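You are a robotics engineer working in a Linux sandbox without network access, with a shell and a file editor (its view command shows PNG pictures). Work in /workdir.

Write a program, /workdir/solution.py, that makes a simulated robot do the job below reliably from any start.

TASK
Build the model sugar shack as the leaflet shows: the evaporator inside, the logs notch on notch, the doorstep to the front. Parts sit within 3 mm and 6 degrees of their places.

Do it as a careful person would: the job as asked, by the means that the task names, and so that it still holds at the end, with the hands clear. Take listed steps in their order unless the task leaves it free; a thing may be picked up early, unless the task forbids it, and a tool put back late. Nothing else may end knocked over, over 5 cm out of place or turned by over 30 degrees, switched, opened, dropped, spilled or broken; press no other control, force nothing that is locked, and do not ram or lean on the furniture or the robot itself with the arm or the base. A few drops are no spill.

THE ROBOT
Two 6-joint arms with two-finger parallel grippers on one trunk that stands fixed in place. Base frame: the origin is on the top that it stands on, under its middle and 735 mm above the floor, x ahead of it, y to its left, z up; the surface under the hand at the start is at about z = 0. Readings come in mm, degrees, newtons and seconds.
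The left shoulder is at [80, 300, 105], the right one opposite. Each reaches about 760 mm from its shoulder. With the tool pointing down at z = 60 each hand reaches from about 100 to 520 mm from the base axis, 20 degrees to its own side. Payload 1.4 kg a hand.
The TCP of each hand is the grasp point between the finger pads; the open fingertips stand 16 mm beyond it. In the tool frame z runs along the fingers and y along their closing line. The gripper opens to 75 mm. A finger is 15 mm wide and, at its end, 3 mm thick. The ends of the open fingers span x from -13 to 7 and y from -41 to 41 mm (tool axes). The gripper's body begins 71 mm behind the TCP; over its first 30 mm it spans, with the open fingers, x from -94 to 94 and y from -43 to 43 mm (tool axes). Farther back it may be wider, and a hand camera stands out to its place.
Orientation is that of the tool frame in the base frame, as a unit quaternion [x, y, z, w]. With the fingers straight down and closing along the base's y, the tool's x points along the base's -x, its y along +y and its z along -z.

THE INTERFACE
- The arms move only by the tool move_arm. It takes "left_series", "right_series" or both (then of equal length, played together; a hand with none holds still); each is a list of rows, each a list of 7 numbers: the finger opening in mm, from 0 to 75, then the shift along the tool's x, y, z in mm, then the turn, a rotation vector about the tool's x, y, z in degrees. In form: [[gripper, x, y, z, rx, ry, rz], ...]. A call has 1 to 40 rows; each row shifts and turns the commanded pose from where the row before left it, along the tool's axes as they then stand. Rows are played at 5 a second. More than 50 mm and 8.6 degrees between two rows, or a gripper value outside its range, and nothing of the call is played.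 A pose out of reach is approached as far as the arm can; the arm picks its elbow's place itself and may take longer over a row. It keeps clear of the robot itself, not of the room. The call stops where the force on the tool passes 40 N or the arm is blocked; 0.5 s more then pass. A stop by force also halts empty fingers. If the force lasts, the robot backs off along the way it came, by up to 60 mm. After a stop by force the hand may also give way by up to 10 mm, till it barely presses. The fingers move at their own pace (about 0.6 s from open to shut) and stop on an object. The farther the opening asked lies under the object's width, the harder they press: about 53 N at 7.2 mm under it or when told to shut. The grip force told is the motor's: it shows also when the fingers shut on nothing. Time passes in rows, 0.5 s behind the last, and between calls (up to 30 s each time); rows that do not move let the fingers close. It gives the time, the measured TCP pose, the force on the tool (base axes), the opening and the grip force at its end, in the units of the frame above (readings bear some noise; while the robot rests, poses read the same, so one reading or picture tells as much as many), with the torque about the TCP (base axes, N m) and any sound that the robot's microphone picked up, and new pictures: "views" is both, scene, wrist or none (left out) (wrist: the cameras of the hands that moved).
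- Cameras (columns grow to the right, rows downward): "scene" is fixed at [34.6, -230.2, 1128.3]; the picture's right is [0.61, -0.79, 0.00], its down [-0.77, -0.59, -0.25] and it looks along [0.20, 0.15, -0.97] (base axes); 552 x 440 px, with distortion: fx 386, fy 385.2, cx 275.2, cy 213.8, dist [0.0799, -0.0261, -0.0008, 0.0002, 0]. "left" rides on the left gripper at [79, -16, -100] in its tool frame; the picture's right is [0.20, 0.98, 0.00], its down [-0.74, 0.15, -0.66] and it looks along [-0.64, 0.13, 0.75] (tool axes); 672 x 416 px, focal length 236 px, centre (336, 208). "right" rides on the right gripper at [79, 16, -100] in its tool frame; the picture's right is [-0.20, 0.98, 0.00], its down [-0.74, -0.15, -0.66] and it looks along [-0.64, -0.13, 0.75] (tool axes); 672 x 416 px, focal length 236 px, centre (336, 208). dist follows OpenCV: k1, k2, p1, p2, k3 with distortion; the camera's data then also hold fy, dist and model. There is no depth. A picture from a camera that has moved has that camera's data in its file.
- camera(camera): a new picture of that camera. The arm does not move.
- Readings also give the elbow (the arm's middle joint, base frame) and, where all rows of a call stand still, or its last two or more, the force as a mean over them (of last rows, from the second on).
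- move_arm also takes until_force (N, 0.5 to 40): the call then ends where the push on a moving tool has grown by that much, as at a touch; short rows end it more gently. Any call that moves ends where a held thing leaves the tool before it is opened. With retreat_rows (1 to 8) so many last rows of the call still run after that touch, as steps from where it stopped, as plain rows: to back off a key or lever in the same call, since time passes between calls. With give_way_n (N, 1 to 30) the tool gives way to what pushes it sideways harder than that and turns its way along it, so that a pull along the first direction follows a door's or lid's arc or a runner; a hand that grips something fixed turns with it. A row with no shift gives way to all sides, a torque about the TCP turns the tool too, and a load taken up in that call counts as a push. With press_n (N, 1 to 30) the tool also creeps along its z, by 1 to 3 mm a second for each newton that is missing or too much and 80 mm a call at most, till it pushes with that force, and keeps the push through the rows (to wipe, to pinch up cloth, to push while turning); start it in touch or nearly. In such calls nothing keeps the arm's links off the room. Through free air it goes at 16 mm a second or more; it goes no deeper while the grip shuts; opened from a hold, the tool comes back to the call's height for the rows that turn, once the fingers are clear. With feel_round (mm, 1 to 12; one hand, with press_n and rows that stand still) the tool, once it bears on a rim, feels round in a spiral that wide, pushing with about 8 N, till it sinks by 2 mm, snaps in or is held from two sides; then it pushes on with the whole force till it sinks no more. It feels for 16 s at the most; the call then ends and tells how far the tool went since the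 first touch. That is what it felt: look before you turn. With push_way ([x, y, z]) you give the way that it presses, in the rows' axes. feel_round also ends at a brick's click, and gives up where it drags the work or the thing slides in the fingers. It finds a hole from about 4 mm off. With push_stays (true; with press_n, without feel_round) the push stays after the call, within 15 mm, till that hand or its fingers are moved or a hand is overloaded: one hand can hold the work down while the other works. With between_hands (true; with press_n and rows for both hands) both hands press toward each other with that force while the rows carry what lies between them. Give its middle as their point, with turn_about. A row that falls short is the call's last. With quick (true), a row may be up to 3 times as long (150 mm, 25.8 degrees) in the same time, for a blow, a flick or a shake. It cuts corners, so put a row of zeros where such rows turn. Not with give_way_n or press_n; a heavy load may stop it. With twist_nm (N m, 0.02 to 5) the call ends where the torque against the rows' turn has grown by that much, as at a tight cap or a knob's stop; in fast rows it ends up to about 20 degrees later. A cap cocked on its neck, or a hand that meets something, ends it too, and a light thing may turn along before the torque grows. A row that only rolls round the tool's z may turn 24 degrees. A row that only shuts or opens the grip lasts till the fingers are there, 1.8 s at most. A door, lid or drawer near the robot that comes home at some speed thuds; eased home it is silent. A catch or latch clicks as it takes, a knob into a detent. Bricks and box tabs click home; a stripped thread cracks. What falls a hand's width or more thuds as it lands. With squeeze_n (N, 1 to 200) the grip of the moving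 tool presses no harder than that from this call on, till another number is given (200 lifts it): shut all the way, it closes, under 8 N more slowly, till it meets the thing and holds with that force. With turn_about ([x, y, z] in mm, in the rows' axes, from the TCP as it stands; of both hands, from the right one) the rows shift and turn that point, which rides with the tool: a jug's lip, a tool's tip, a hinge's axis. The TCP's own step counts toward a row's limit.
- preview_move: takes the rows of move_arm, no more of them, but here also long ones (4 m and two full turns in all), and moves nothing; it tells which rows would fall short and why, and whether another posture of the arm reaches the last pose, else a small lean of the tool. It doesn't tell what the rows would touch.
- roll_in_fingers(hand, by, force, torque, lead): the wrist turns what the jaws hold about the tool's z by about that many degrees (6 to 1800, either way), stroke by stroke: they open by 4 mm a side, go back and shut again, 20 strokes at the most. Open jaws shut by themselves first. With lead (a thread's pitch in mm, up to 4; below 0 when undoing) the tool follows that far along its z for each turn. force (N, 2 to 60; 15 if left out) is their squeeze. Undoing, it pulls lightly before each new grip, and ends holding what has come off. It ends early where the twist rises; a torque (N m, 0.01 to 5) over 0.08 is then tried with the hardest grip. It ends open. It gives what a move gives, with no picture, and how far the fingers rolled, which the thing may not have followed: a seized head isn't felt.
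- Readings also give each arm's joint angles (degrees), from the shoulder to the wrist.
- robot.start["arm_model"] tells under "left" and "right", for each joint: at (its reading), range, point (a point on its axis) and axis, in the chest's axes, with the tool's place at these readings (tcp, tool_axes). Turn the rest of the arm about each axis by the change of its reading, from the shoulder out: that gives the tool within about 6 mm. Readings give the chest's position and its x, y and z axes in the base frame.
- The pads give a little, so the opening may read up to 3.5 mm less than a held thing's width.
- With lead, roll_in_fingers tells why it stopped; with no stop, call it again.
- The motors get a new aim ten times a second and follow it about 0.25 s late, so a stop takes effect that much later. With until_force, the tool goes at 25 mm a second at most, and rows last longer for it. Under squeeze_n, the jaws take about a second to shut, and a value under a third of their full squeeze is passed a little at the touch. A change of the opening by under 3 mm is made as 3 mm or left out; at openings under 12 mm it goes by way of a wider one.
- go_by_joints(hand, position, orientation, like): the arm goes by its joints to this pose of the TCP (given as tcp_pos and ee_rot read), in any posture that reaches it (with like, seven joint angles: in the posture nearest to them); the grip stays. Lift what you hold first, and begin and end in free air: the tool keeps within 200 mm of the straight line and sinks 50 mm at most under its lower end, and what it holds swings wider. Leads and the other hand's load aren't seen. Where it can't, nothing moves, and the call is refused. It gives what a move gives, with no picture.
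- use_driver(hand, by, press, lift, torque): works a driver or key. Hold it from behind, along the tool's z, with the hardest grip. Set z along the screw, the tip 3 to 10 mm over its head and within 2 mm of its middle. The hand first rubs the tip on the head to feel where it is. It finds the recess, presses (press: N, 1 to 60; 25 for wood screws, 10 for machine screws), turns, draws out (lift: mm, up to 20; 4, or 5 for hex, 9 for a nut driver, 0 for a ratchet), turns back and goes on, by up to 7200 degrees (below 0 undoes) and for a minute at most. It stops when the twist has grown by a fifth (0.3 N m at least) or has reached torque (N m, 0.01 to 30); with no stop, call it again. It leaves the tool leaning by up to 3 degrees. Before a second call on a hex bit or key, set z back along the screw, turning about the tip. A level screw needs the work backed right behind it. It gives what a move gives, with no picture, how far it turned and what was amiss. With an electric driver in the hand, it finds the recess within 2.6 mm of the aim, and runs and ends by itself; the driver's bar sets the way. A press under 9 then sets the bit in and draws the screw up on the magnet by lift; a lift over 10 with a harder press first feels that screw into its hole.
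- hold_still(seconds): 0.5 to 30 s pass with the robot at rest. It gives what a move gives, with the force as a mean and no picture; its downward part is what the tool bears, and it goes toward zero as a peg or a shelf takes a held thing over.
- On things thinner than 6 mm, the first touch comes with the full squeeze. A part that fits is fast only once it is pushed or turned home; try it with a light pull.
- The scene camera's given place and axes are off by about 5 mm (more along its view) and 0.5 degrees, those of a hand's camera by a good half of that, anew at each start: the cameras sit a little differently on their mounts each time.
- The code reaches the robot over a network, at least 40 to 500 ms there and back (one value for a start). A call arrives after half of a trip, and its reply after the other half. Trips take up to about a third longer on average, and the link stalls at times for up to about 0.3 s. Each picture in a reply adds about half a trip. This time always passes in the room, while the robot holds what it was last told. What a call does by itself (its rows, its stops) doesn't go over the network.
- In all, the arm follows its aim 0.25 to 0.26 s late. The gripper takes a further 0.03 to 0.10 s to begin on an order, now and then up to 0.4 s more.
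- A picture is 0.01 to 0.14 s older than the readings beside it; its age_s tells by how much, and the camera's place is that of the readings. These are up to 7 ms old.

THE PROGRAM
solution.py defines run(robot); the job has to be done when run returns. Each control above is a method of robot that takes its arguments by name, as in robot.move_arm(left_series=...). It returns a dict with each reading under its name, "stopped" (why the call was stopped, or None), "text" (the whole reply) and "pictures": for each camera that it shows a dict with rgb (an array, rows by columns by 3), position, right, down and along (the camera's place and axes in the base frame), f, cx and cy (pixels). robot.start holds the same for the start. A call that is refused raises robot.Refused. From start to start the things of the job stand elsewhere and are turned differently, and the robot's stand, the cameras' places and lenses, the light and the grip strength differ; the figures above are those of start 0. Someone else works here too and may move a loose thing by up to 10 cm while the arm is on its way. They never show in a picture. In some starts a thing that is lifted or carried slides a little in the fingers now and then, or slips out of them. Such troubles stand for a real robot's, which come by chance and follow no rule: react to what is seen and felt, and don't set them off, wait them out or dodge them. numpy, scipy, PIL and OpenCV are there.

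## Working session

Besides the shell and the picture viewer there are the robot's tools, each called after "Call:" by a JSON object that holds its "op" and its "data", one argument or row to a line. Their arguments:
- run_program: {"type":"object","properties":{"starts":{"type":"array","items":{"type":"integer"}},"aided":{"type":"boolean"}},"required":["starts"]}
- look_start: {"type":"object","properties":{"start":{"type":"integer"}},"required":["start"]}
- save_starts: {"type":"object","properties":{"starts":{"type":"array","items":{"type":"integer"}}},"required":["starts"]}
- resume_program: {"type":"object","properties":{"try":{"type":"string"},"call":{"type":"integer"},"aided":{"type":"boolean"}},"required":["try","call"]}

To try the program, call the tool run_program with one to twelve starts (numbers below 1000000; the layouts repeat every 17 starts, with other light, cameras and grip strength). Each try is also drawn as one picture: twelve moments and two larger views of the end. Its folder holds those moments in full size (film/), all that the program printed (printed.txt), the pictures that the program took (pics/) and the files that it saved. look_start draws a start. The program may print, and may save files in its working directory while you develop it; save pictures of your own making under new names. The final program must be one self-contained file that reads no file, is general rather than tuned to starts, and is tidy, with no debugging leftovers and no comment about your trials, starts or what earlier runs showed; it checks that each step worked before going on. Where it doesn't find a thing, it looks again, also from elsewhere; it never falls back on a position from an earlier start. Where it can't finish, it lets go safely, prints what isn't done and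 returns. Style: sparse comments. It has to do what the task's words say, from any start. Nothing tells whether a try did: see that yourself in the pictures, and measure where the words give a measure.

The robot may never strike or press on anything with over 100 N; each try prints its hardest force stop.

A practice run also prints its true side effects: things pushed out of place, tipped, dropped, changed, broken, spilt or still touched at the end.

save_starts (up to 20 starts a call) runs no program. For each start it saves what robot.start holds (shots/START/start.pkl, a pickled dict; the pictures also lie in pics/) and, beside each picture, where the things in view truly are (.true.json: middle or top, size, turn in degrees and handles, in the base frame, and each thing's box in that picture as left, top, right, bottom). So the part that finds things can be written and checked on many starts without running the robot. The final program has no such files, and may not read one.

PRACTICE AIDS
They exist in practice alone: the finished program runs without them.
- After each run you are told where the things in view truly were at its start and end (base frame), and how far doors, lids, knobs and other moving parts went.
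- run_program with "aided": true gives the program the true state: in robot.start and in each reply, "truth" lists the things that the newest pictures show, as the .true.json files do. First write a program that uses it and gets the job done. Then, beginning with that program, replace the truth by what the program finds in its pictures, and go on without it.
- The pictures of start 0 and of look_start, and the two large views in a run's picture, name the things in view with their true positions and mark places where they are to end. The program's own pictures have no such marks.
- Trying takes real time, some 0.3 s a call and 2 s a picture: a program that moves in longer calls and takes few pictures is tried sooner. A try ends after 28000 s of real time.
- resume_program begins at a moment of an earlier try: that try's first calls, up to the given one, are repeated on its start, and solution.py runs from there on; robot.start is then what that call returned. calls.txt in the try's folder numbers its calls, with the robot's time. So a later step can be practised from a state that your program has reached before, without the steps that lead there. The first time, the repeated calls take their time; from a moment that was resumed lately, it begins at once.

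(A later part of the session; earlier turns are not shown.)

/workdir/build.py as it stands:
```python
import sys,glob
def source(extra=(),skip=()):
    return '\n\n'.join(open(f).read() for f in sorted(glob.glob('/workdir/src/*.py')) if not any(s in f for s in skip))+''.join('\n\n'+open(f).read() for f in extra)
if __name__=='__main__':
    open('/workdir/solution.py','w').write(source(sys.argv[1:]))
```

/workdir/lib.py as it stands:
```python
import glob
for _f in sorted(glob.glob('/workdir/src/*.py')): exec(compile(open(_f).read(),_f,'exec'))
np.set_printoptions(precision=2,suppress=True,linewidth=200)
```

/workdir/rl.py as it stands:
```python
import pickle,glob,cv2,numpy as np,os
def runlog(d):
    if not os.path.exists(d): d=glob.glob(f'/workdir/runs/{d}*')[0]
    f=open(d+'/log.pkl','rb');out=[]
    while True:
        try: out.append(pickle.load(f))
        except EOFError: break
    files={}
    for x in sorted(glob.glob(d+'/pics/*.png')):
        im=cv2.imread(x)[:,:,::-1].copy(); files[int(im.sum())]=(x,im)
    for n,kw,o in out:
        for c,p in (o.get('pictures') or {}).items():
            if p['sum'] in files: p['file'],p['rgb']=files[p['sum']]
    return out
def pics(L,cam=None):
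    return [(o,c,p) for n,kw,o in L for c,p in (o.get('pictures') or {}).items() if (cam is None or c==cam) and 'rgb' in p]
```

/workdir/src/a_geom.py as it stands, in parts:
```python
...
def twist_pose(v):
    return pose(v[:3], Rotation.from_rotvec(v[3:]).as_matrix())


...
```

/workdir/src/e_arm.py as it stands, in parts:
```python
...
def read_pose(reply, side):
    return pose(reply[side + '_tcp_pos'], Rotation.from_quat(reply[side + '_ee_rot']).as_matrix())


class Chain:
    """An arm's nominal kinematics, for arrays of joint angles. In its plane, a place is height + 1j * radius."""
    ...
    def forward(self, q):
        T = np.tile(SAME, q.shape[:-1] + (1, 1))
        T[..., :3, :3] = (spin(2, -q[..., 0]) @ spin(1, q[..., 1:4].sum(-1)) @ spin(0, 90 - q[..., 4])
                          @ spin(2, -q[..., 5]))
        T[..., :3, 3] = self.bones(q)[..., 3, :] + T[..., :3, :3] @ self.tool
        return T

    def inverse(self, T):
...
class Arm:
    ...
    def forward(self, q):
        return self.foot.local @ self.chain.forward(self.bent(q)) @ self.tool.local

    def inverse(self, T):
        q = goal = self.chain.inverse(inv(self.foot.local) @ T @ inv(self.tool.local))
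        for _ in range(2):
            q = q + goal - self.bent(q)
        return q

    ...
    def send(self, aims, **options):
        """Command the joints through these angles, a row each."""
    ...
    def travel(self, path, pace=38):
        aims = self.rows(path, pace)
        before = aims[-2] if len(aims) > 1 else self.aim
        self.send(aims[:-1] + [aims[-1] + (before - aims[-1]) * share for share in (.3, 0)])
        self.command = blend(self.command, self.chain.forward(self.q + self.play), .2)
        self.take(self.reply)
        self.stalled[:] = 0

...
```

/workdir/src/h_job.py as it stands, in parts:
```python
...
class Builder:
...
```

```bash
cd /workdir && cat runs/010_start0/trace.txt | cut -c1-220 | sed -n 1,150p; cat dev.py | head -40
```

```text
  travel left t3 1 to [371. 294. 234.] q [ 1.  6. 74. 82. 90.  1.] err [ 2.79 -1.64 -2.15]
  travel right t6 1 to [ 370. -295.  230.] q [-1.  6. 74. 82. 90. -1.] err [ 1.01  0.17 -3.21]
 SEARCH ['leaflet', 'base', 'roof', 'cupola', 'barrel', 'door', 'gable', 'evaporator', 'chimney', 'long log', 'short log']
  travel left t10 1 to [171. 597. 428.] q [-70. -12.  62.  63.  90.  -0.] err [-0.58  0.48 -6.73]
  travel right t13 1 to [328.  29. 269.] q [-37.  19.  59.  73. 114. -58.] err [ 1.14 -6.07  0.79]
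  look #1 right call 5 shift [-0.91 -0.19 -2.24 -0.35  1.64 -1.49] lea0.99 bas1.00 roo0.94 gab0.92 eva0.95 lon0.99 lon0.98 lon1.00 lon0.98 sho0.99 sho0.99 sho0.95 doo0.97 gab1.00 lon1.00 + ['door', 'long log', 'gable'] -
       base shift rel tool [ 1.45  5.3   2.95  0.36 -1.6   0.52]
  travel right t17 1 to [269. 121. 227.] q [-49.  32.  50.  78. 119. -82.] err [ 1.13 -4.29  6.36]
  look #2 right call 7 shift [-0.32  0.73 -1.43 -0.2   0.13  0.06] lea1.00 bas0.99 doo0.90 lon0.99 lon0.99 lon0.98 lon0.90 lon0.99 sho0.93 sho0.98 sho0.97 sho0.94 bar0.99 lon0.99 sho0.98 + ['long log', 'short log', 'barr
       base shift rel tool [ 0.7   0.67  1.45  0.22 -0.17 -0.09]
  travel right t24 1 to [ 305. -344.  268.] q [  37.  -24.  102.   81.  117. -111.] err [1.5  0.4  0.65]
  look #3 right call 9 shift [-0.38 -3.56  1.44  0.46 -0.15  0.06] bas0.98 roo0.99 bar0.96 doo0.90 gab0.95 gab0.98 eva0.89 cup0.98 chi0.93 + ['cupola', 'chimney'] - [] ? []
       base shift rel tool [ 0.11  1.47 -4.96 -0.55  0.14 -0.03]
  travel right t27 1 to [ 293. -417.  266.] q [  36.  -25.   99.   75.   91. -104.] err [-1.05  2.08 -7.33]
  look #4 right call 11 shift [-0.26 -0.39  0.23 -0.22 -0.   -0.08] cup0.98 gab1.00 chi0.88 + [] - [] ? []
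  travel right t34 1 to [201. 114. 221.] q [-57.  20.  68.  72. 113. -93.] err [ 2.45 -4.37  1.03]
  look #5 right call 13 shift [-0.69  0.08 -0.04  0.01  0.08  0.13] lea1.00 bas0.99 bar0.95 lon1.00 lon0.99 lon0.98 lon0.87 lon0.99 lon0.99 sho0.91 sho0.97 sho0.96 sho0.95 sho0.94 + [] - [] ? []
       base shift rel tool [ 0.91 -0.15  0.24 -0.01 -0.1  -0.12]
  travel right t39 1 to [ 498. -193.  233.] q [  5.  24.  71.  68. 135. -97.] err [-2.63  0.82 -0.13]
  look #6 right call 15 shift [-0.19 -0.99  0.98  0.14 -0.18 -0.25] lea0.81 bas0.98 roo0.99 bar0.97 doo0.90 gab0.97 lon1.00 lon1.00 lon0.97 lon1.00 lon1.00 lon0.99 + [] - [] ? []
       base shift rel tool [-1.96 -0.02 -1.14 -0.15  0.23  0.33]
  travel right t42 1 to [ 413. -446.  261.] q [  46.    8.   89.   68.  141. -102.] err [ 3.78  1.67 -3.74]
  look #7 right call 17 shift [-0.35 -0.73 -0.2   0.46  0.   -0.12] bas0.93 roo0.99 bar1.00 doo0.85 gab0.97 gab0.98 eva0.96 lon0.96 lon1.00 lon0.97 lon0.98 lon0.98 lon0.97 sho1.00 sho0.94 sho0.99 sho0.89 + [] - [] ? []
       base shift rel tool [-0.67 -1.29 -4.01 -0.5  -0.    0.16]
  travel right t47 1 to [ 234. -529.  270.] q [ 76.  -6.  86.  78. 121. -44.] err [ 3.09 -2.34 -2.6 ]
  look #8 right call 19 shift [ 0.02 -0.14  0.32 -0.18  0.03 -0.07] cup1.00 + [] - [] ? []
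  travel right t50 1 to [ 318. -245.  263.] q [ 22. -22. 111.  72. 134. -96.] err [ 2.41 -1.26 -1.23]
  look #9 right call 21 shift [ 0.14 -0.91 -0.22  0.02  0.1  -0.24] lea1.00 bas0.98 roo0.99 bar0.94 doo0.91 gab0.98 eva0.99 chi0.96 lon0.91 lon0.91 + [] - [] ? []
       base shift rel tool [-1.36  0.99  0.11 -0.04 -0.1   0.22]
  travel right t55 1 to [ 400. -541.  263.] q [  54.    4.   91.   53.  128. -110.] err [-0.26  4.27  0.14]
  look #10 right call 23 shift [ 0.7  -0.54 -0.42 -0.02  0.02 -0.22] roo0.99 gab0.92 gab0.99 eva0.95 chi0.95 + [] - [] ? []
  travel right t59 1 to [  37. -631.  205.] q [113.   3.  90.  76. 114. -80.] err [-0.13 -3.47 -0.14]
  look #11 right call 25 shift [-0.05  0.16  0.33  0.04 -0.16  0.09] cup0.98 + [] - [] ? []
  travel right t64 1 to [ 320. -220.  261.] q [  17.  -28.  121.   59.  140. -111.] err [ 2.19 -1.31 -0.99]
  look #12 right call 27 shift [-0.75 -0.98 -0.05 -0.08  0.04 -0.29] lea1.00 bas0.96 roo1.00 bar1.00 doo0.92 eva0.99 lon0.97 lon0.95 lon0.99 lon1.00 lon0.98 lon0.87 sho1.00 sho0.88 sho1.00 + ['short log'] - [] ? []
       base shift rel tool [-1.2   1.47  0.48  0.09 -0.04  0.25]
  travel right t72 1 to [ 170. -599.  423.] q [ 69. -12.  63.  62.  90.  -1.] err [ 4.01  1.82 -5.34]
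  travel left t75 1 to [244. 540. 225.] q [-70.   4.  83.  78.  60.  16.] err [-1.12  2.7   3.8 ]
  look #13 left call 30 shift [ 0.89  1.89  3.16  0.28 -0.84 -0.08] sho0.96 sho0.96 + [] - [] ? []
  travel left t78 1 to [331. 524. 241.] q [-64.  12.  83.  81.  46.  70.] err [-2.06 -0.76 -0.06]
  look #14 left call 32 shift [ 0.53  1.4  -0.5  -0.68 -0.25 -0.02] bas0.80 lon0.95 lon0.97 lon1.00 lon0.97 lon0.98 lon0.98 sho0.99 sho0.98 sho0.97 sho0.99 sho0.98 + [] - [] ? []
       base shift rel tool [-1.06  1.24 -4.8   0.69  0.25 -0.  ]
  travel left t82 1 to [530. 384. 224.] q [-28.  32.  60.  74.  45. 103.] err [-5.51  0.49  4.48]
  look #15 left call 34 shift [ 0.42  0.74  0.82  0.09 -0.29 -0.22] lea0.93 bas0.99 roo0.95 doo0.92 lon1.00 lon0.99 lon0.98 lon0.96 lon1.00 lon0.98 sho0.97 sho0.96 sho0.99 + [] - [] ? []
       base shift rel tool [-0.44 -1.71  0.67 -0.06  0.33  0.12]
  travel left t86 1 to [283. 528. 299.] q [-61.  -9.  83.  72.  74.  70.] err [ 2.42 -0.62  0.52]
  look #16 left call 36 shift [-0.3   0.34 -0.43  0.08  0.15 -0.05] sho1.00 sho0.97 sho0.98 + [] - [] ? []
 searched; missing [] t86 [('lea', 549, 143), ('lon', 351, 254), ('lon', 418, 265), ('bas', 337, 77), ('lon', 460, 251), ('sho', 326, 429), ('lon', 502, 227), ('sho', 511, 498), ('sho', 467, 417), ('sho', 503, 381), ('ev
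STEP 0 door t86 call 36
 PLAN door right cost 0.1 at [ 234. -103.   -0.] grasp [-0.  5. 44.] w 29.6 tilt 10 spot None cpu 0.0
  travel left t90 1 to [170. 603. 424.] q [-70. -12.  64.  62.  90.   0.] err [ 3.32 -0.9  -9.92]
  travel right t95 3 to [238. -98.  86.] q [-48.  -0. 113.  56.  88.  -9.] err [-0.34  2.62  5.69]
  look #17 right call 39 shift [-0.27 -1.82 -0.57 -0.29 -0.01  0.17] bas0.99 roo0.96 doo0.97 gab0.96 eva1.00 lon0.98 lon0.92 lon0.97 sho0.94 sho0.92 + [] - [] ? []
       base shift rel tool [ 0.39  2.18  1.47  0.3  -0.01 -0.18]
   nudge z80.0 err [ 0.6  -1.91 -0.8  -0.09  0.12 -0.01] dq [ 0.36 -0.05  0.24 -0.05  0.08  0.35] lag [ 0.24  0.56  0.5  -0.49 -0.31 -0.46]
   nudge z69.5 err [ 0.5  -1.46 -0.32 -0.27  0.17 -0.21] dq [ 0.25  0.14 -0.07  0.24 -0.05  0.06] lag [-0.47  0.42  0.56 -0.73 -0.16 -0.52]
   nudge z61.3 err [-0.05  0.89 -0.18  0.01  0.04 -0.21] dq [-0.09  0.16 -0.12 -0.01 -0.01 -0.3 ] lag [-0.38  0.26  0.69 -0.72 -0.2  -0.13]
   nudge z54.9 err [-0.07  0.58 -0.06 -0.01 -0.39 -0.1 ] dq [-0.26 -0.14  0.16 -0.26 -0.35 -0.31] lag [ 0.35  0.41  0.53 -0.46  0.14  0.71]
   nudge z49.9 err [ 0.73 -1.11  0.76  0.12 -0.05  0.13] dq [ 0.28 -0.23  0.07  0.03  0.11  0.4 ] lag [ 0.22  0.64  0.47 -0.49  0.66  0.38]
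   nudge z46.0 err [ 0.57 -1.48 -0.57  0.13  0.02  0.04] dq [ 0.35 -0.18  0.33 -0.24  0.17  0.36] lag [-0.59  0.82  0.13 -0.26 -0.14 -0.52]
   nudge z44.0 err [ 0.26 -1.37 -0.72 -0.46  0.35  0.21] dq [ 0.18  0.4  -0.24  0.41  0.01  0.4 ] lag [-0.83  0.42  0.38 -0.67 -0.32 -0.92]
   nudge z44.0 err [-0.46  1.33 -0.55 -0.02  0.08 -0.22] dq [-0.21  0.25 -0.13 -0.03 -0.03 -0.44] lag [-0.62 -0.56  0.51 -0.71 -0.29 -0.55]
   nudge z44.0 err [ 0.23  0.61 -0.69  0.01  0.12 -0.3 ] dq [ 0.02  0.25 -0.09 -0.07  0.04 -0.3 ] lag [-0.18 -0.81  0.6  -0.67 -0.36  0.28]
  grip 19.6 -> 29.0 47.4
   nudge z46.7 err [-0.38 -1.07 -0.57  0.01  0.   -0.02] dq [ 0.09 -0.18  0.33 -0.15  0.02  0.07] lag [-0.25 -0.56 -0.62  0.3  -0.12  0.07]
   nudge z51.4 err [-0.22  1.04 -0.55  0.31 -0.29  0.34] dq [-0.19 -0.22  0.35 -0.57  0.02  0.13] lag [-0.52 -0.34 -0.97  0.87 -0.12 -0.  ]
   nudge z57.4 err [-0.62 -0.82  0.73  0.01 -0.03  0.32] dq [-0.   -0.29  0.13  0.12  0.04  0.32] lag [-0.05 -0.05 -1.1   0.75 -0.14 -0.2 ]
   nudge z65.2 err [ 0.31 -0.12 -0.01 -0.16  0.18 -0.17] dq [ 0.08  0.25 -0.25  0.25  0.01 -0.09] lag [-0.16 -0.3  -0.85  0.5  -0.12 -0.65]
       held fit m0.95 n163 tool-axes shift [-0.23  0.12 -0.34 -0.49  0.58 -0.03] belief shift [-0.24  0.14 -0.39 -0.3   0.17  0.02]
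  look #18 right call 54 shift [ 0.    0.2  -0.46  0.07  0.05  0.2 ] bas0.99 roo0.98 gab0.94 eva1.00 lon0.95 lon0.94 lon1.00 sho0.93 sho0.87 doo0.95 + [] - [] ? []
       base shift rel tool [ 0.78 -0.45  0.31 -0.05 -0.08 -0.16]
 PUT call 54
  travel right t113 1 to [333.  22.  87.] q [-51.  34.  67.  69.  96.  38.] err [ 1.15 -5.24  2.48]
       held fit m0.92 n161 tool-axes shift [ 0.1   0.21 -0.26 -0.06 -0.06  0.22] belief shift [0. 0. 0. 0. 0. 0.]
  look #19 right call 56 shift [ 0.04  0.09 -0.66  0.02  0.29 -0.38] lea0.98 bas0.98 roo0.95 lon0.96 lon0.92 lon0.96 lon0.89 sho1.00 + [] - [] ? []
       base shift rel tool [-0.55 -0.31  0.69 -0.01 -0.27  0.37]
   nudge z84.7 err [ 1.56 -0.36 -0.48 -0.18 -0.2  -0.07] dq [ 0.08  0.21 -0.22  0.03 -0.27  0.05] lag [-0.47  0.98 -1.25  0.7   0.73  0.32]
   nudge z77.0 err [ 0.84  2.85  4.49  0.33 -0.3   0.39] dq [-0.16  0.22 -1.38  0.72  0.01  0.22] lag [-0.31  0.03  0.86 -0.67  0.8   0.16]
   nudge z70.7 err [-1.69 -1.62 -4.91 -0.28  0.6   0.06] dq [ 0.07  0.1   0.95 -0.43  0.31  0.09] lag [ 0.08 -0.19 -0.09 -0.23  0.49 -0.46]
       held fit m0.95 n164 tool-axes shift [ 1.33  0.46 -0.98 -0.34  1.34  0.1 ] belief shift [0. 0. 0. 0. 0. 0.]
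  look #20 right call 60 shift [-0.98  0.71 -0.1  -0.06  0.03  0.18] lea0.95 bas0.95 roo0.94 lon0.93 lon0.98 lon0.86 + [] - [] ? []
       base shift rel tool [ 1.   -0.72  0.19  0.07 -0.01 -0.2 ]
   nudge z69.2 err [-0.85 -0.17 -2.78 -0.01  0.23  0.08] dq [-0.01  0.02  0.59 -0.45  0.18  0.04] lag [ 0.08 -0.32 -1.25  0.05 -0.33 -0.39]
   nudge z69.2 err [ 1.29  0.32  1.18  0.19  0.12 -0.15] dq [ 0.19  0.19 -0.58  0.32  0.21  0.01] lag [-0.13 -0.5  -0.74  0.37 -0.55 -0.36]
   nudge z67.7 err [ 2.37  1.53  1.5   0.14 -0.62  0.01] dq [-0.04  0.13 -0.54 -0.1  -0.4   0.02] lag [-0.55 -0.63  0.53 -0.17 -0.22 -0.37]
   nudge z67.7 err [-1.08  1.15  0.6  -0.02 -0.04  0.07] dq [-0.22  0.04 -0.2   0.14 -0.06 -0.15] lag [-0.37 -0.67  0.73  0.33  0.47 -0.2 ]
   nudge z67.7 err [-0.77 -0.15 -1.41 -0.08  0.28  0.07] dq [-0.01  0.12  0.12  0.01  0.18  0.05] lag [ 0.1  -0.75  0.61 -0.32  0.24 -0.39]
   nudge z67.7 err [ 0.92 -1.1  -1.2  -0.08  0.22 -0.32] dq [ 0.24  0.17 -0.    0.02  0.11 -0.1 ] lag [-0.14 -0.92 -0.12 -0.34 -0.5  -0.25]
   nudge z67.7 err [-0.89  0.51 -0.74 -0.11  0.18  0.07] dq [-0.11  0.17 -0.12  0.13  0.07 -0.04] lag [-0.5  -1.16 -0.   -0.45 -0.46 -0.3 ]
   nudge z67.7 err [-0.28  0.28 -0.72  0.09  0.23 -0.14] dq [ 0.04  0.1  -0.01 -0.03  0.22 -0.13] lag [-0.08 -1.33  0.73 -0.41 -0.61 -0.21]
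   nudge z65.7 err [ 0.48 -0.67  1.3  -0.27 -0.11 -0.35] dq [ 0.01  0.09 -0.42  0.45 -0.31 -0.29] lag [-0.04 -1.42  1.16 -0.86 -0.37 -0.05]
   nudge z63.7 err [ 1.14  0.44  1.3  -0.   -0.4   0.25] dq [-0.05 -0.02 -0.25  0.04 -0.28  0.24] lag [ 0.02 -1.47  1.48 -0.98  0.54  0.24]
   nudge z61.7 err [ 0.17 -0.43  0.79  0.09 -0.    0.17] dq [ 0.07 -0.14  0.05  0.05  0.09  0.23] lag [-0.09 -1.37  1.43 -1.03  0.53 -0.52]
   nudge z59.7 err [-0.94  0.58  0.07  0.23  0.04  0.18] dq [-0.08 -0.21  0.31 -0.25  0.19  0.07] lag [-0.48 -0.44  1.12 -0.77  0.42 -0.67]
   nudge z57.7 err [-0.82  0.9   0.6   0.24 -0.24 -0.11] dq [-0.17 -0.34  0.4  -0.44 -0.07 -0.27] lag [ 0.15  0.06  0.71 -0.33 -0.14 -0.32]
   nudge z55.7 err [-0.1  -0.41  1.8   0.12 -0.06 -0.14] dq [ 0.04 -0.27  0.02  0.1   0.02 -0.1 ] lag [ 0.26  0.4   0.7  -0.44 -0.22  0.31]
   nudge z55.0 err [ 0.48 -0.28  1.37  0.13 -0.06 -0.14] dq [ 0.09 -0.15 -0.07  0.07  0.02 -0.06] lag [ 0.22  0.55  0.77 -0.52 -0.23  0.28]
  LOWER True err [ 0.48 -0.28  0.67  0.13 -0.06 -0.14]
  grip 47.6 -> 48.0 0.0
   nudge z60.3 err [-0.5   0.25 -0.64 -0.02 -0.    0.2 ] dq [-0.08 -0.01  0.16 -0.13  0.    0.11] lag [ 0.03 -0.4  -0.24  0.33  0.09  0.05]
   nudge z65.3 err [ 0.03  0.41 -0.45 -0.02  0.02  0.08] dq [-0.03  0.12 -0.09 -0.    0.01  0.04] lag [ 0.21 -0.51 -0.15  0.33  0.08  0.11]
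   nudge z72.0 err [ 0.1   0.11 -0.93 -0.21  0.    0.07] dq [-0.05  0.23 -0.15  0.1  -0.12  0.04] lag [ 0.22 -0.81  0.    0.23  0.21  0.1 ]
   nudge z80.8 err [-0.59 -1.28 -2.31 -0.36  0.35  0.09] dq [0.06 0.2  0.2  0.12 0.06 0.14] lag [ 0.16 -1.08 -0.2   0.11  0.62 -0.01]
   nudge z92.4 err [ 0.16  0.67 -0.42  0.24  0.14  0.16] dq [ 0.06  0.05  0.   -0.13  0.29  0.18] lag [ 0.14 -1.13 -0.21  0.25  0.39 -0.06]
  look #21 right call 83 shift [-0.49 -0.02  0.33  0.17 -0.1  -0.08] lea0.98 bas0.97 roo1.00 lon0.96 lon0.98 lon0.98 lon0.93 lon0.89 sho0.98 sho1.00 sho0.94 sho0.97 + [] - [] ? []
       base shift rel tool [ 0.06 -0.36 -0.47 -0.16  0.15  0.1 ]
  CHECK True m1.00 n136 share 0.9 [-0.01 -1.53  2.01 -0.07  0.39 -0.29]
STEP 1 evaporator t138 call 83
 PLAN evaporator right cost 0.4 at [ 381. -228.   -0.] grasp [-4.  0. 33.] w 23.4 tilt 20 spot None cpu 0.0
  travel right t142 3 to [ 383. -230.   62.] q [-10.  11. 106.  54. 107.  69.] err [2.96 1.44 6.43]
  look #22 right call 85 shift [ 0.01 -0.91  0.26  0.06  0.01 -0.16] bas0.97 roo0.98 gab0.99 eva0.94 lon0.96 lon1.00 sho0.83 sho0.91 + [] - [] ? ['long log']
       base shift rel tool [-1.33  0.81 -0.58 -0.1  -0.03  0.11]
   nudge z55.2 err [-0.83 -0.4  -0.75 -0.17 -0.04  0.23] dq [-0.05 -0.13  0.32 -0.13 -0.15  0.22] lag [ 0.52  0.5   0.66 -0.46  0.79  0.24]
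   nudge z46.5 err [-1.05  1.07 -0.92  0.32  0.22  0.02] dq [-0.03  0.02  0.21 -0.08  0.35 -0.06] lag [ 0.51  0.48  0.45 -0.38  0.44 -0.21]
   nudge z40.0 err [ 0.15  0.03 -1.17  0.06  0.08 -0.2 ] dq [ 0.04  0.15  0.1  -0.24  0.05 -0.18] lag [ 0.45  0.34  0.35 -0.14 -0.24 -0.09]
   nudge z35.2 err [ 0.   -0.77  1.56  0.25 -0.11 -0.26] dq [ 0.25 -0.28 -0.01  0.13  0.23 -0.04] lag [ 0.24  0.61  0.36 -0.27 -0.42 -0.23]
   nudge z33.2 err [ 0.41 -0.7  -0.34  0.02  0.15 -0.31] dq [ 0.15  0.18 -0.15  0.06  0.03 -0.17] lag [-0.38  0.5   0.51 -0.33 -0.44 -0.09]
  grip 13.399999999999999 -> 23.0 48.3
   nudge z36.1 err [-1.22 -0.22 -3.43  0.02  0.22  0.02] dq [ 0.03  0.18  0.59 -0.54  0.06  0.05] lag [-0.39 -0.46 -0.83  0.93 -0.5  -0.13]
   nudge z40.7 err [-0.43  0.04 -0.83 -0.23  0.67  0.11] dq [-0.08  0.58 -0.57  0.72 -0.11  0.05] lag [-0.29 -1.08 -0.32  0.21 -0.33 -0.13]
   nudge z46.7 err [ 0.11 -0.88  1.05  0.05 -0.27 -0.22] dq [ 0.15 -0.32  0.17 -0.14 -0.01 -0.07] lag [ 0.02 -0.82 -0.49  0.35 -0.43 -0.02]
   nudge z54.5 err [ 0.53 -0.25 -0.07 -0.04 -0.06 -0.06] dq [ 0.03  0.05 -0.04 -0.07 -0.06 -0.02] lag [-0.47 -0.87 -0.45  0.42 -0.38 -0.07]
       held fit m0.98 n165 tool-axes shift [-0.3   0.21 -0.82  0.16 -0.21 -0.08] belief shift [-0.37  0.08 -0.4   0.1  -0.08 -0.03]
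  look #23 right call 96 shift [-0.57 -0.64  0.41 -0.08  0.01 -0.01] bas0.94 roo0.98 gab0.97 lon0.89 lon1.00 sho0.93 eva0.98 + [] - [] ? ['long log']
       base shift rel tool [ 0.09  0.53  0.02  0.06 -0.02 -0.03]
 PUT call 96
  travel right t162 4 to [334.  79.  73.] q [-55.  40.  61.  65.  74. -52.] err [-0.62  2.19  6.11]
       held fit m0.95 n168 tool-axes shift [-0.37 -0.33  0.73  0.29 -0.31 -0.27] belief shift [0. 0. 0. 0. 0. 0.]
  look #24 right call 98 shift [-0.2   0.68 -0.96 -0.23 -0.09  0.12] lea0.93 bas0.87 roo0.94 gab0.99 gab0.96 lon1.00 lon0.96 lon0.95 lon0.99 lon0.94 sho0.97 + [] - [] ? []
       base shift rel tool [ 0.01 -0.45  1.06  0.21  0.11 -0.12]
   nudge z67.4 err [ 0.35  0.22 -2.28 -0.19 -0.02  0.04] dq [-0.03  0.27  0.06 -0.19 -0.12  0.03] lag [ 0.09  0.09  0.48 -0.11 -0.49 -0.59]
   nudge z67.4 err [-0.43  0.18 -2.03 -0.33 -0.05  0.01] dq [-0.15  0.27 -0.01  0.01 -0.25 -0.09] lag [ 0.21 -0.9   0.55  0.52  0.39 -0.47]
   nudge z67.4 err [-1.84 -2.97 -3.26 -0.95  0.49 -0.24] dq [-0.04  0.32  0.12  0.71 -0.19 -0.24] lag [ 0.24 -1.32  0.43 -0.17  0.76 -0.32]
   nudge z60.4 err [ 2.27  1.53  2.63  0.52 -0.28 -0.05] dq [ 0.15  0.01 -0.56 -0.07  0.09  0.07] lag [ 0.07 -1.41  0.98 -0.75  0.67  0.14]
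       held fit m0.96 n169 tool-axes shift [ 0.05 -0.3   0.34  0.22  0.23 -0.17] belief shift [0. 0. 0. 0. 0. 0.]
  look #25 right call 103 shift [-0.57  0.38  0.17  0.09  0.16  0.06] lea0.97 bas0.86 roo0.94 gab0.95 gab1.00 lon0.99 lon0.97 lon0.95 lon0.89 lon0.98 sho0.97 + [] - [] ? []
       base shift rel tool [ 0.59 -0.6  -0.1  -0.09 -0.15 -0.06]
   nudge z58.9 err [-0.79  0.6   1.25  0.24  0.02  0.07] dq [-0.06 -0.22  0.1  -0.06  0.15 -0.03] lag [-0.33 -1.18  0.91 -0.71 -0.12  0.26]
   nudge z58.9 err [ 1.76  0.78  1.3   0.52 -0.21  0.25] dq [ 0.18 -0.25  0.18 -0.6   0.22  0.4 ] lag [-0.05 -0.21  0.   -0.17 -0.33 -0.17]
   nudge z57.4 err [ 0.02 -0.51  2.85  0.01 -0.27 -0.16] dq [-0.04 -0.29 -0.13  0.31 -0.25 -0.16] lag [-0.47  0.22  0.71  0.16 -0.15 -0.54]
   nudge z57.4 err [-0.76 -0.26  0.27  0.04  0.22 -0.07] dq [ 0.02 -0.06  0.02  0.17  0.19 -0.09] lag [-0.53  0.34  0.84 -0.65  0.29 -0.61]
   nudge z57.4 err [-0.85 -0.06 -2.19 -0.09  0.39 -0.07] dq [ 0.01  0.23  0.07  0.03  0.26 -0.11] lag [-0.52  0.11  0.78 -0.68 -0.6  -0.59]
   nudge z57.4 err [-0.54  0.32 -1.37 -0.12 -0.16 -0.28] dq [-0.16  0.06  0.21 -0.14 -0.28 -0.41] lag [-0.35 -0.68 -0.15 -0.51 -0.44 -0.3 ]
   nudge z57.4 err [ 0.11 -0.94 -1.51 -0.35  0.04 -0.05] dq [ 0.01  0.18  0.01  0.12 -0.18 -0.  ] lag [ 0.1  -0.86 -0.4   0.02  0.37  0.24]
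   nudge z57.4 err [0.21 0.65 0.07 0.09 0.08 0.03] dq [ 0.02  0.15 -0.27  0.09  0.12  0.03] lag [ 0.09 -1.08 -0.12 -0.71  0.24  0.21]
   nudge z55.4 err [ 1.52  0.85  0.35  0.29 -0.3   0.1 ] dq [ 0.07 -0.07  0.09 -0.49 -0.04  0.18] lag [ 0.05 -1.01  0.52 -0.34 -0.35  0.06]
   nudge z53.4 err [-0.17  0.67 -0.25  0.06 -0.24  0.17] dq [-0.12 -0.12  0.27 -0.38 -0.15  0.08] lag [-0.29 -0.16  0.24 -0.   -0.24  0.16]
   nudge z51.4 err [ 0.94 -0.06  1.29  0.02 -0.28  0.02] dq [ 0.02 -0.09 -0.11 -0.   -0.2   0.09] lag [0.15 0.15 0.35 0.06 0.59 0.16]
   nudge z49.4 err [-0.24  0.22  2.21  0.29  0.34  0.04] dq [ 0.13 -0.07 -0.39  0.4   0.48  0.08] lag [ 0.04  0.23  0.74 -0.34  0.27  0.17]
   nudge z47.4 err [-0.24  0.27  1.88 -0.01  0.15  0.25] dq [ 0.01  0.07 -0.56  0.52  0.17  0.24] lag [-0.43  0.16  1.3  -0.86 -0.53  0.01]
import os, sys, time, pickle, glob
import numpy as np
from scipy.spatial.transform import Rotation as Rot
from kin import *

class Log:
    def __init__(s,robot):
        s.r=robot; s.start=robot.start; s.Refused=robot.Refused; s.f=open('log.pkl','wb'); s.put('start',{},robot.start)
    def put(s,name,kw,o):
        d=dict(o)
        if 'pictures' in d and d['pictures']:
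            d['pictures']={c:{**{k:v for k,v in p.items() if k!='rgb'},'sum':int(p['rgb'].sum())} for c,p in d['pictures'].items()}
        pickle.dump((name,kw,d),s.f); s.f.flush()
    def __getattr__(s,n):
        def f(**kw):
            o=getattr(s.r,n)(**kw); s.put(n,kw,o); return o
        return f

class Arm:
    def __init__(s,robot,side):
        s.r=robot;s.side=side;s.last=robot.start
        s.k=Kin(robot.start['arm_model'][side],np.array(robot.start['chest position']))
        s.p,s.R=s.read();s.g=75;s.q=s.k.at.copy()
    def read(s):
        return np.array(s.last[s.side+'_tcp_pos']),Rot.from_quat(s.last[s.side+'_ee_rot']).as_matrix()
    def ok(s,p,R):
        q,e=s.k.ik(np.array(p,float),R)
        return q if e<.1 and (q>=s.k.rng[:,0]+2).all() and (q<=s.k.rng[:,1]-2).all() and q[2]>30 else None
    def go(s,p,R,views='none',step=30,hold=1,joint=False,quiet=False,**kw):
        p=np.array(p,float)
        q=s.ok(p,R)
        if q is None:
            print('unreachable',s.side,p,s.k.ik(p,R)); return None
        rv=Rot.from_matrix(s.R.T@R).as_rotvec()
        n=int(max(1,np.ceil(np.linalg.norm(p-s.p)/step),np.ceil(np.degrees(np.linalg.norm(rv))/7)))
        way=[(s.p+(p-s.p)*i/n,s.R@Rot.from_rotvec(rv*i/n).as_matrix()) for i in range(1,n+1)]
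        if joint or any(s.ok(*w) is None for w in way[:-1]):
            n=int(n*1.4)+1
            way=[s.k.fk(s.q+(q-s.q)*i/n) for i in range(1,n)]+[(p,R)]
        rows=[]
```

```bash
cd /workdir && cat > an1.py <<'E'
from lib import *
import rl,sys
L=rl.runlog(sys.argv[1]);side=sys.argv[2]
st=L[0][2];ch=Chain(st['arm_model'][side],np.array(st['chest position']));cmd=read_pose(st,side)
pa=pq=None
for i,(n,kw,o) in enumerate(L[1:],1):
    rows=kw.get(side+'_series')
    if not rows: continue
    for r in rows: cmd=cmd@twist_pose(np.r_[r[1:4],np.radians(r[4:])])
    a=ch.inverse(cmd);q=ch.inverse(read_pose(o,side));j=np.array(o[side+'_joint angles'])
    if pa is not None and int(sys.argv[3])<=i<=int(sys.argv[4]): print(i,len(rows),'t%.1f'%o['time_s'],'da',a-pa,'dq',q-pq,'lag',a-q,'F',o[side+'_force'])
    pa,pq=a,q
E
python3 an1.py 010_start0 right 38 84 | cut -c1-230; python3 -c "
import rl
L=rl.runlog('010_start0');print(L[41][2]['text'])"
```

```text
38 25 t95.4 da [-117.48   12.48   51.11   -6.53   -2.14   -8.98] dq [-117.23   12.42   49.15   -5.69   -1.6    -8.57] lag [ 0.32  0.49  0.69 -0.57 -0.33  0.1 ] F [0.0, 1.0, 2.1]
39 1 t96.3 da [0. 0. 0. 0. 0. 0.] dq [0. 0. 0. 0. 0. 0.] lag [ 0.32  0.49  0.69 -0.57 -0.33  0.1 ] F [0.7, -0.3, 1.6]
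40 1 t97.8 da [ 0.62  0.57  0.61 -0.66 -0.   -0.39] dq [ 0.54  0.52  0.85 -0.71  0.02 -0.09] lag [ 0.39  0.54  0.45 -0.52 -0.34 -0.2 ] F [-2.2, -1.6, -0.3]
41 1 t98.7 da [-0.86  0.52  1.72 -2.37  0.   -0.37] dq [-0.34  0.65  1.65 -2.14 -0.11 -0.33] lag [-0.12  0.41  0.52 -0.75 -0.23 -0.25] F [-0.5, -3.6, 1.0]
42 1 t99.5 da [-0.27  0.29  1.54 -2.15  0.    0.  ] dq [-0.34  0.44  1.42 -2.16  0.03 -0.34] lag [-0.05  0.26  0.64 -0.74 -0.26  0.1 ] F [-0.4, -0.3, 2.3]
43 1 t100.3 da [ 0.54  0.23  1.23 -1.49  0.    0.82] dq [ 0.    0.09  1.39 -1.74 -0.26  0.07] lag [ 0.49  0.4   0.48 -0.49  0.    0.85] F [2.5, 1.7, 1.9]
44 1 t101.2 da [ 0.4   0.47  0.69 -0.91  0.98  0.36] dq [ 0.49  0.25  0.76 -0.89  0.58  0.65] lag [ 0.39  0.62  0.42 -0.52  0.4   0.56] F [1.2, 1.6, 1.5]
45 1 t102.0 da [-0.76  0.5   0.59 -0.96 -0.75 -0.94] dq [-0.16  0.34  0.91 -1.19 -0.13 -0.15] lag [-0.2   0.78  0.1  -0.29 -0.21 -0.23] F [-0.5, -1.4, 1.4]
46 1 t102.8 da [-0.42  0.32  0.   -0.23 -0.35 -0.37] dq [-0.24  0.7  -0.24  0.17 -0.21 -0.02] lag [-0.38  0.41  0.34 -0.69 -0.36 -0.59] F [-0.4, -0.6, 1.3]
47 1 t103.7 da [-0.18 -1.13  0.24 -0.49  0.01 -0.47] dq [-0.33 -0.21  0.11 -0.45 -0.03 -0.79] lag [-0.22 -0.51  0.47 -0.73 -0.32 -0.26] F [2.8, 1.6, 1.5]
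48 1 t104.5 da [ 0.67 -0.25  0.13 -0.    0.    0.97] dq [ 0.35 -0.02  0.05 -0.04  0.06  0.24] lag [ 0.1  -0.74  0.56 -0.7  -0.38  0.47] F [1.3, 3.1, 0.9]
49 2 t105.7 da [-0. -0.  0.  0.  0. -0.] dq [-0.02 -0.13  0.16 -0.17 -0.2   0.11] lag [ 0.12 -0.61  0.4  -0.52 -0.18  0.36] F [2.1, 2.3, -0.5]
50 1 t106.5 da [-0.   -0.33 -1.31  1.49 -0.   -0.  ] dq [ 0.08 -0.43 -0.29  0.72  0.01  0.07] lag [ 0.04 -0.51 -0.63  0.25 -0.19  0.29] F [0.7, 1.7, -1.3]
51 1 t107.4 da [-0.54 -0.13 -1.1   1.24 -0.   -0.  ] dq [-0.34 -0.33 -0.76  0.68  0.01  0.06] lag [-0.15 -0.31 -0.97  0.8  -0.2   0.22] F [-0.1, 0.0, -2.3]
52 1 t108.2 da [ 0.67 -0.16 -1.39  1.98 -0.   -0.  ] dq [ 0.33 -0.43 -1.26  2.1   0.02  0.18] lag [ 0.18 -0.04 -1.09  0.68 -0.21  0.04] F [-2.4, -1.5, -1.9]
53 1 t109.0 da [-0.   -0.16 -1.5   1.7  -0.   -0.83] dq [ 0.08  0.07 -1.74  1.94 -0.02 -0.43] lag [ 0.1  -0.27 -0.85  0.44 -0.19 -0.36] F [-1.2, -0.1, -3.3]
54 1 t109.9 da [-0. -0.  0.  0.  0. -0.] dq [ 0.18 -0.    0.05 -0.05  0.02  0.07] lag [-0.08 -0.26 -0.9   0.5  -0.22 -0.43] F [-0.8, -0.4, -2.7]
55 9 t113.0 da [ -3.63  34.24 -49.34  16.8    8.39  49.16] dq [ -3.55  32.71 -48.62  16.58   7.94  48.27] lag [-0.16  1.27 -1.63  0.72  0.24  0.46] F [2.0, 1.8, 1.1]
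56 1 t113.8 da [ 0. -0.  0.  0.  0.  0.] dq [-0.01 -0.02  0.08 -0.06 -0.   -0.01] lag [-0.15  1.29 -1.7   0.78  0.24  0.47] F [-0.5, -1.5, 0.2]
57 1 t115.0 da [-0.56  1.02 -1.24  0.56  0.26  0.61] dq [-0.5   1.21 -1.44  0.58  0.05  0.65] lag [-0.21  1.1  -1.49  0.75  0.44  0.42] F [-4.1, -5.8, -2.7]
58 1 t115.8 da [-0.1  -0.98  2.77 -2.46  0.34  0.  ] dq [-0.22 -0.08  0.71 -1.13  0.29  0.14] lag [-0.09  0.2   0.57 -0.58  0.49  0.29] F [-0.2, 0.4, 2.8]
59 1 t116.7 da [ 0.61 -0.32  2.78 -2.14  0.   -0.77] dq [ 0.32 -0.12  3.7  -2.56  0.23 -0.22] lag [ 0.2  -0.   -0.35 -0.16  0.26 -0.26] F [3.2, 6.1, 2.1]
60 1 t117.5 da [-0.  0.  0. -0.  0. -0.] dq [ 0.01  0.11 -0.15  0.16  0.02  0.02] lag [ 0.19 -0.11 -0.2  -0.32  0.24 -0.28] F [1.4, 4.3, 1.0]
61 1 t118.9 da [ 0.1  -0.17 -1.24 -0.   -0.91 -0.  ] dq [ 0.09 -0.16  0.04 -0.43 -0.29 -0.08] lag [ 0.19 -0.13 -1.49  0.11 -0.37 -0.2 ] F [-3.3, -3.4, -1.9]
62 1 t119.8 da [-0.    0.   -0.66  1.1  -0.18 -0.  ] dq [ 0.15  0.16 -1.16  0.78 -0.01 -0.02] lag [ 0.04 -0.29 -0.99  0.43 -0.54 -0.18] F [-1.1, -1.2, -2.5]
63 1 t120.6 da [-0.65 -0.19  1.64 -1.3  -0.28  0.  ] dq [-0.35 -0.06  0.4  -0.77 -0.54  0.01] lag [-0.27 -0.41  0.25 -0.11 -0.29 -0.18] F [-1.9, -2.8, -1.8]
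64 1 t121.6 da [ 0.   -0.13  0.54  0.75  1.03 -0.  ] dq [-0.14 -0.1   0.34  0.25  0.5  -0.15] lag [-0.13 -0.45  0.45  0.38  0.24 -0.03] F [3.9, 3.3, 0.2]
65 1 t122.4 da [ 0.68  0.    0.2  -0.78  0.    0.  ] dq [ 0.34  0.08  0.32 -0.15  0.18  0.17] lag [ 0.21 -0.53  0.32 -0.25  0.06 -0.2 ] F [-1.2, 0.4, -0.4]
66 1 t123.2 da [-0.   -0.12 -0.85 -0.   -0.8   0.  ] dq [ 0.18  0.04 -0.14  0.02 -0.24 -0.13] lag [ 0.03 -0.68 -0.38 -0.27 -0.51 -0.07] F [-1.5, 0.4, -1.2]
67 1 t124.0 da [-0.7  -0.24  0.01 -0.    0.    0.  ] dq [-0.44 -0.01 -0.11  0.11 -0.03  0.05] lag [-0.23 -0.92 -0.26 -0.38 -0.47 -0.12] F [-0.2, -0.8, -1.6]
68 1 t124.9 da [ 0.57 -0.24  0.84 -0.13 -0.   -0.  ] dq [ 0.26 -0.08  0.13 -0.17  0.12 -0.08] lag [ 0.08 -1.07  0.45 -0.35 -0.59 -0.04] F [1.4, 1.5, -1.3]
69 1 t125.7 da [ 0.   -0.08  0.43 -0.41 -0.28  0.  ] dq [-0.02 -0.    0.02  0.02 -0.47 -0.15] lag [ 0.11 -1.16  0.86 -0.78 -0.4   0.1 ] F [0.7, -0.2, -0.8]
70 1 t126.5 da [ 0.   -0.13  0.91 -0.96  0.94  0.82] dq [-0.05 -0.09  0.6  -0.85  0.24  0.57] lag [ 0.15 -1.2   1.18 -0.89  0.3   0.36] F [6.0, 6.8, 1.8]
71 1 t127.3 da [ 0.   -0.    0.67 -0.48  0.35 -0.78] dq [ 0.08 -0.09  0.72 -0.44  0.37 -0.1 ] lag [ 0.07 -1.11  1.13 -0.94  0.29 -0.32] F [4.1, 4.8, 1.6]
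72 1 t128.2 da [-0.53  0.9   0.35 -0.48 -0.   -0.31] dq [-0.25  0.03  0.65 -0.73  0.08 -0.18] lag [-0.21 -0.24  0.83 -0.69  0.2  -0.44] F [2.8, 2.7, 1.6]
73 1 t129.0 da [ 0.54  0.41  0.08 -0.18 -0.82 -0.  ] dq [ 0.07 -0.06  0.48 -0.61 -0.39 -0.31] lag [ 0.25  0.23  0.43 -0.26 -0.23 -0.13] F [3.4, 4.2, 1.3]
74 1 t129.8 da [ 0.32  0.45 -0.01  0.   -0.    0.8 ] dq [0.24 0.13 0.01 0.11 0.07 0.24] lag [ 0.34  0.55  0.41 -0.37 -0.29  0.42] F [-1.1, -0.4, 1.3]
75 1 t130.7 da [ 0.    0.28  0.11 -0.25 -0.    0.  ] dq [ 0.03  0.14  0.05 -0.19  0.01  0.03] lag [ 0.3   0.69  0.48 -0.44 -0.3   0.39] F [-0.6, -0.2, 1.9]
76 1 t131.5 da [-0.22 -0.55 -0.76  0.51  0.23 -0.28] dq [-0.03  0.01 -0.11  0.09 -0.02 -0.19] lag [ 0.11  0.13 -0.18 -0.01 -0.05  0.31] F [-3.4, -2.6, -1.4]
77 2 t132.7 da [-0.  0. -0.  0.  0. -0.] dq [ 0.01  0.02 -0.03  0.01  0.    0.01] lag [ 0.1   0.11 -0.15 -0.02 -0.05  0.3 ] F [-1.3, -1.7, -1.3]
78 1 t133.5 da [-0.   -0.41 -0.95  1.11  0.   -0.  ] dq [-0.06 -0.11 -0.6   0.71  0.    0.11] lag [ 0.16 -0.2  -0.5   0.38 -0.05  0.19] F [0.4, 0.8, -1.3]
79 1 t134.3 da [ 0.24 -0.06 -1.2   1.24 -0.   -0.  ] dq [ 0.11  0.05 -1.28  1.24  0.   -0.06] lag [ 0.29 -0.31 -0.42  0.38 -0.06  0.24] F [-2.5, -1.5, -1.7]
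80 1 t135.3 da [-0.   -0.24 -1.34  1.48 -0.   -0.  ] dq [-0.01  0.03 -1.48  1.58 -0.1   0.01] lag [ 0.3  -0.58 -0.27  0.29  0.04  0.23] F [1.2, 1.5, -0.6]
81 1 t136.2 da [ 0.06 -0.3  -1.84  1.9   0.59 -0.  ] dq [ 0.11 -0.05 -1.64  2.02  0.28  0.1 ] lag [ 0.25 -0.83 -0.47  0.17  0.35  0.13] F [3.4, 4.6, -0.7]
82 2 t137.2 da [-0.   -0.08 -3.04  2.6   0.   -0.  ] dq [ 0.01 -0.03 -3.03  2.47  0.18  0.05] lag [ 0.23 -0.88 -0.48  0.31  0.18  0.08] F [-1.9, -2.7, -3.4]
83 1 t138.1 da [-0.  0.  0.  0.  0. -0.] dq [ 0.03 -0.13  0.18 -0.18  0.11  0.02] lag [ 0.2  -0.75 -0.65  0.48  0.07  0.06] F [-1.6, 0.4, -1.5]
84 14 t142.1 da [ 41.18 -22.62  43.1  -17.69  11.36  30.62] dq [ 40.94 -23.86  41.67 -16.6   10.97  30.35] lag [ 0.43  0.49  0.78 -0.61  0.47  0.33] F [0.4, 1.2, 2.3]
time_s: 98.7
left_tcp_pos: [172.0, 600.7, 427.3]
left_ee_rot: [-0.479, 0.685, 0.312, 0.452]
left_force: [0.5, -0.3, -1.9]
left_wrist_torque: [-0.1, 0.02, 0.02]
left_opening: 75.0
left_grasp_force: 0.0
left_joint angles: [-69.6, -12.2, 0.0, 63.5, 62.1, 90.1, 0.4]
left_elbow: [48.0, 265.9, 363.0]
right_tcp_pos: [242.8, -96.9, 70.3]
right_ee_rot: [-0.322, 0.942, 0.03, 0.089]
right_force: [-0.5, -3.6, 1.0]
right_wrist_torque: [-0.08, 0.03, 0.07]
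right_opening: 50.0
right_grasp_force: 0.0
right_joint angles: [47.6, 1.1, 0.0, 115.1, 53.2, 91.9, 9.8]
right_elbow: [76.9, -280.9, 369.0]
right joints allow a turn about the tool's z of: [110.0, -130.0]
chest position: [0.1, -0.0, 105.1]
chest axes: [[1.0, 0.0, 0.0], [0.0, 1.0, 0.0], [0.0, 0.0, 1.0]]
```

```bash
cd /workdir && cat > x_dither.py <<'E'
def run(robot):
    import sys,pickle;sys.path.insert(0,'/workdir')
    B=Builder(robot);arm=B.arms[1];rng=np.random.default_rng(0);out=[]
    for a in B.arms: a.travel([a.q-(0,20,0,0,0,0)])
    B.arms[0].travel([B.arms[0].parking])
    r=np.array([.33,.7,.7,.46,.45,.38])
    def alt(top,n,rep=1,low=0): return list(np.repeat(np.linspace(top,low,n)*(-1)**np.arange(n),rep))+[0]*(low>0)
    S={'ramp4':None,'a3_9':alt(3,9),'a2_9':alt(2,9),'a3_17':alt(3,17),'b2_9':alt(2,9,2),'a2.4-.8_9':alt(2.4,9,1,.8)}
    for q0 in ([-48,-15,100,62,90,0],[-50,18,62,72,96,38],[-30,35,40,78,80,-40]):
        q0=np.array(q0,float);arm.travel([q0])
        for name,s in S.items():
            for k in range(6):
                g=q0+rng.uniform(-.5,.5,6)
                if s is None: arm.send(list(np.linspace(arm.aim,g,5)[1:]))
                else: arm.send([g+r*v for v in s])
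                l1=g-arm.read
                arm.send([g]);out.append((q0,name,l1,g-arm.read,arm.chain.forward(arm.read)[:3,3]-arm.chain.forward(g)[:3,3]))
    pickle.dump(out,open('out.pkl','wb'))
E
python3 build.py x_dither.py
```

```text
(no output)
```

Call:
{"op": "run_program", "data": {
  "starts": [0]
}}

```text
start 0: the program crashed; ended at 22 s after 17 calls; force stops 0; side effects: none; picture: runs/011_start0/film.png
truly, at the start (base frame, mm): model base middle [340.0, 75.0, 15.0], turned -1.0 degrees; short log middle [295.0, 372.0, 9.0], turned -8.0 degrees; short log middle [504.0, 378.0, 9.0], turned 0.0 degrees; long log middle [177.0, 240.0, 9.0], turned -96.0 degrees; long log middle [304.0, 263.0, 9.0], turned 99.0 degrees; short log middle [327.0, 424.0, 9.0], turned 5.0 degrees; short log middle [468.0, 413.0, 9.0], turned 1.0 degrees; long log middle [353.0, 251.0, 9.0], turned -91.0 degrees; long log middle [419.0, 262.0, 9.0], turned -85.0 degrees; short log middle [268.0, 489.0, 9.0], turned 1.0 degrees; short log middle [511.0, 493.0, 9.0], turned 8.0 degrees; long log middle [461.0, 248.0, 9.0], turned -90.0 degrees; long log middle [503.0, 225.0, 9.0], turned -90.0 degrees; gable middle [489.0, -298.0, 24.0], turned -165.0 degrees; gable middle [484.0, -405.0, 24.0], turned 77.0 degrees; red roof middle [410.0, -110.0, 33.0], turned -5.0 degrees
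truly, at the end (base frame, mm): model base middle [340.0, 75.0, 15.0], turned -1.0 degrees; short log middle [295.0, 372.0, 9.0], turned -8.0 degrees; short log middle [504.0, 378.0, 9.0], turned 0.0 degrees; long log middle [177.0, 240.0, 9.0], turned -96.0 degrees; long log middle [304.0, 263.0, 9.0], turned 99.0 degrees; short log middle [327.0, 424.0, 9.0], turned 5.0 degrees; short log middle [468.0, 413.0, 9.0], turned 1.0 degrees; long log middle [353.0, 251.0, 9.0], turned -91.0 degrees; long log middle [419.0, 262.0, 9.0], turned -85.0 degrees; short log middle [268.0, 489.0, 9.0], turned 1.0 degrees; short log middle [511.0, 493.0, 9.0], turned 8.0 degrees; long log middle [461.0, 248.0, 9.0], turned -90.0 degrees; long log middle [503.0, 225.0, 9.0], turned -90.0 degrees; gable middle [489.0, -298.0, 24.0], turned -165.0 degrees; gable middle [484.0, -405.0, 24.0], turned 77.0 degrees; red roof middle [410.0, -110.0, 33.0], turned -5.0 degrees
Traceback (most recent call last):
  File "solution.py", line 1723, in run
    else: arm.send([g+r*v for v in s])
          ~~~~~~~~^^^^^^^^^^^^^^^^^^^^
  File "solution.py", line 1006, in send
    self.take(self.robot.move_arm(**{self.side + '_series': rows, 'views': 'none', **options}))
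              ~~~~~~~~~~~~~~~~~~~^^^^^^^^^^^^^^^^^^^^^^^^^^^^^^^^^^^^^^^^^^^^^^^^^^^^^^^^^^^^^
Refused: row 2 steps farther than a row can; nothing moved
```

```bash
cd /workdir && sed -i 's/r=np.array(\[.33,.7,.7,.46,.45,.38\])/r=np.array([.33,.7,-.7,.46,.45,.38])/' x_dither.py && python3 build.py x_dither.py
```

```text
(no output)
```

Call:
{"op": "run_program", "data": {
  "starts": [0]
}}

```text
start 0: the program ran to its end; ended at 414 s after 222 calls; force stops 0; side effects: none; picture: runs/012_start0/film.png
truly, at the start (base frame, mm): model base middle [340.0, 75.0, 15.0], turned -1.0 degrees; short log middle [295.0, 372.0, 9.0], turned -8.0 degrees; short log middle [504.0, 378.0, 9.0], turned 0.0 degrees; long log middle [177.0, 240.0, 9.0], turned -96.0 degrees; long log middle [304.0, 263.0, 9.0], turned 99.0 degrees; short log middle [327.0, 424.0, 9.0], turned 5.0 degrees; short log middle [468.0, 413.0, 9.0], turned 1.0 degrees; long log middle [353.0, 251.0, 9.0], turned -91.0 degrees; long log middle [419.0, 262.0, 9.0], turned -85.0 degrees; short log middle [268.0, 489.0, 9.0], turned 1.0 degrees; short log middle [511.0, 493.0, 9.0], turned 8.0 degrees; long log middle [461.0, 248.0, 9.0], turned -90.0 degrees; long log middle [503.0, 225.0, 9.0], turned -90.0 degrees; gable middle [489.0, -298.0, 24.0], turned -165.0 degrees; gable middle [484.0, -405.0, 24.0], turned 77.0 degrees; red roof middle [410.0, -110.0, 33.0], turned -5.0 degrees
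truly, at the end (base frame, mm): model base middle [340.0, 75.0, 15.0], turned -1.0 degrees; short log middle [295.0, 372.0, 9.0], turned -8.0 degrees; short log middle [504.0, 378.0, 9.0], turned 0.0 degrees; long log middle [177.0, 240.0, 9.0], turned -96.0 degrees; long log middle [304.0, 263.0, 9.0], turned 99.0 degrees; short log middle [327.0, 424.0, 9.0], turned 5.0 degrees; short log middle [468.0, 413.0, 9.0], turned 1.0 degrees; long log middle [353.0, 251.0, 9.0], turned -91.0 degrees; long log middle [419.0, 262.0, 9.0], turned -85.0 degrees; short log middle [268.0, 489.0, 9.0], turned 1.0 degrees; short log middle [511.0, 493.0, 9.0], turned 8.0 degrees; long log middle [461.0, 248.0, 9.0], turned -90.0 degrees; long log middle [503.0, 225.0, 9.0], turned -90.0 degrees; gable middle [489.0, -298.0, 24.0], turned -165.0 degrees; gable middle [484.0, -405.0, 24.0], turned 77.0 degrees; red roof middle [410.0, -110.0, 33.0], turned -5.0 degrees
```

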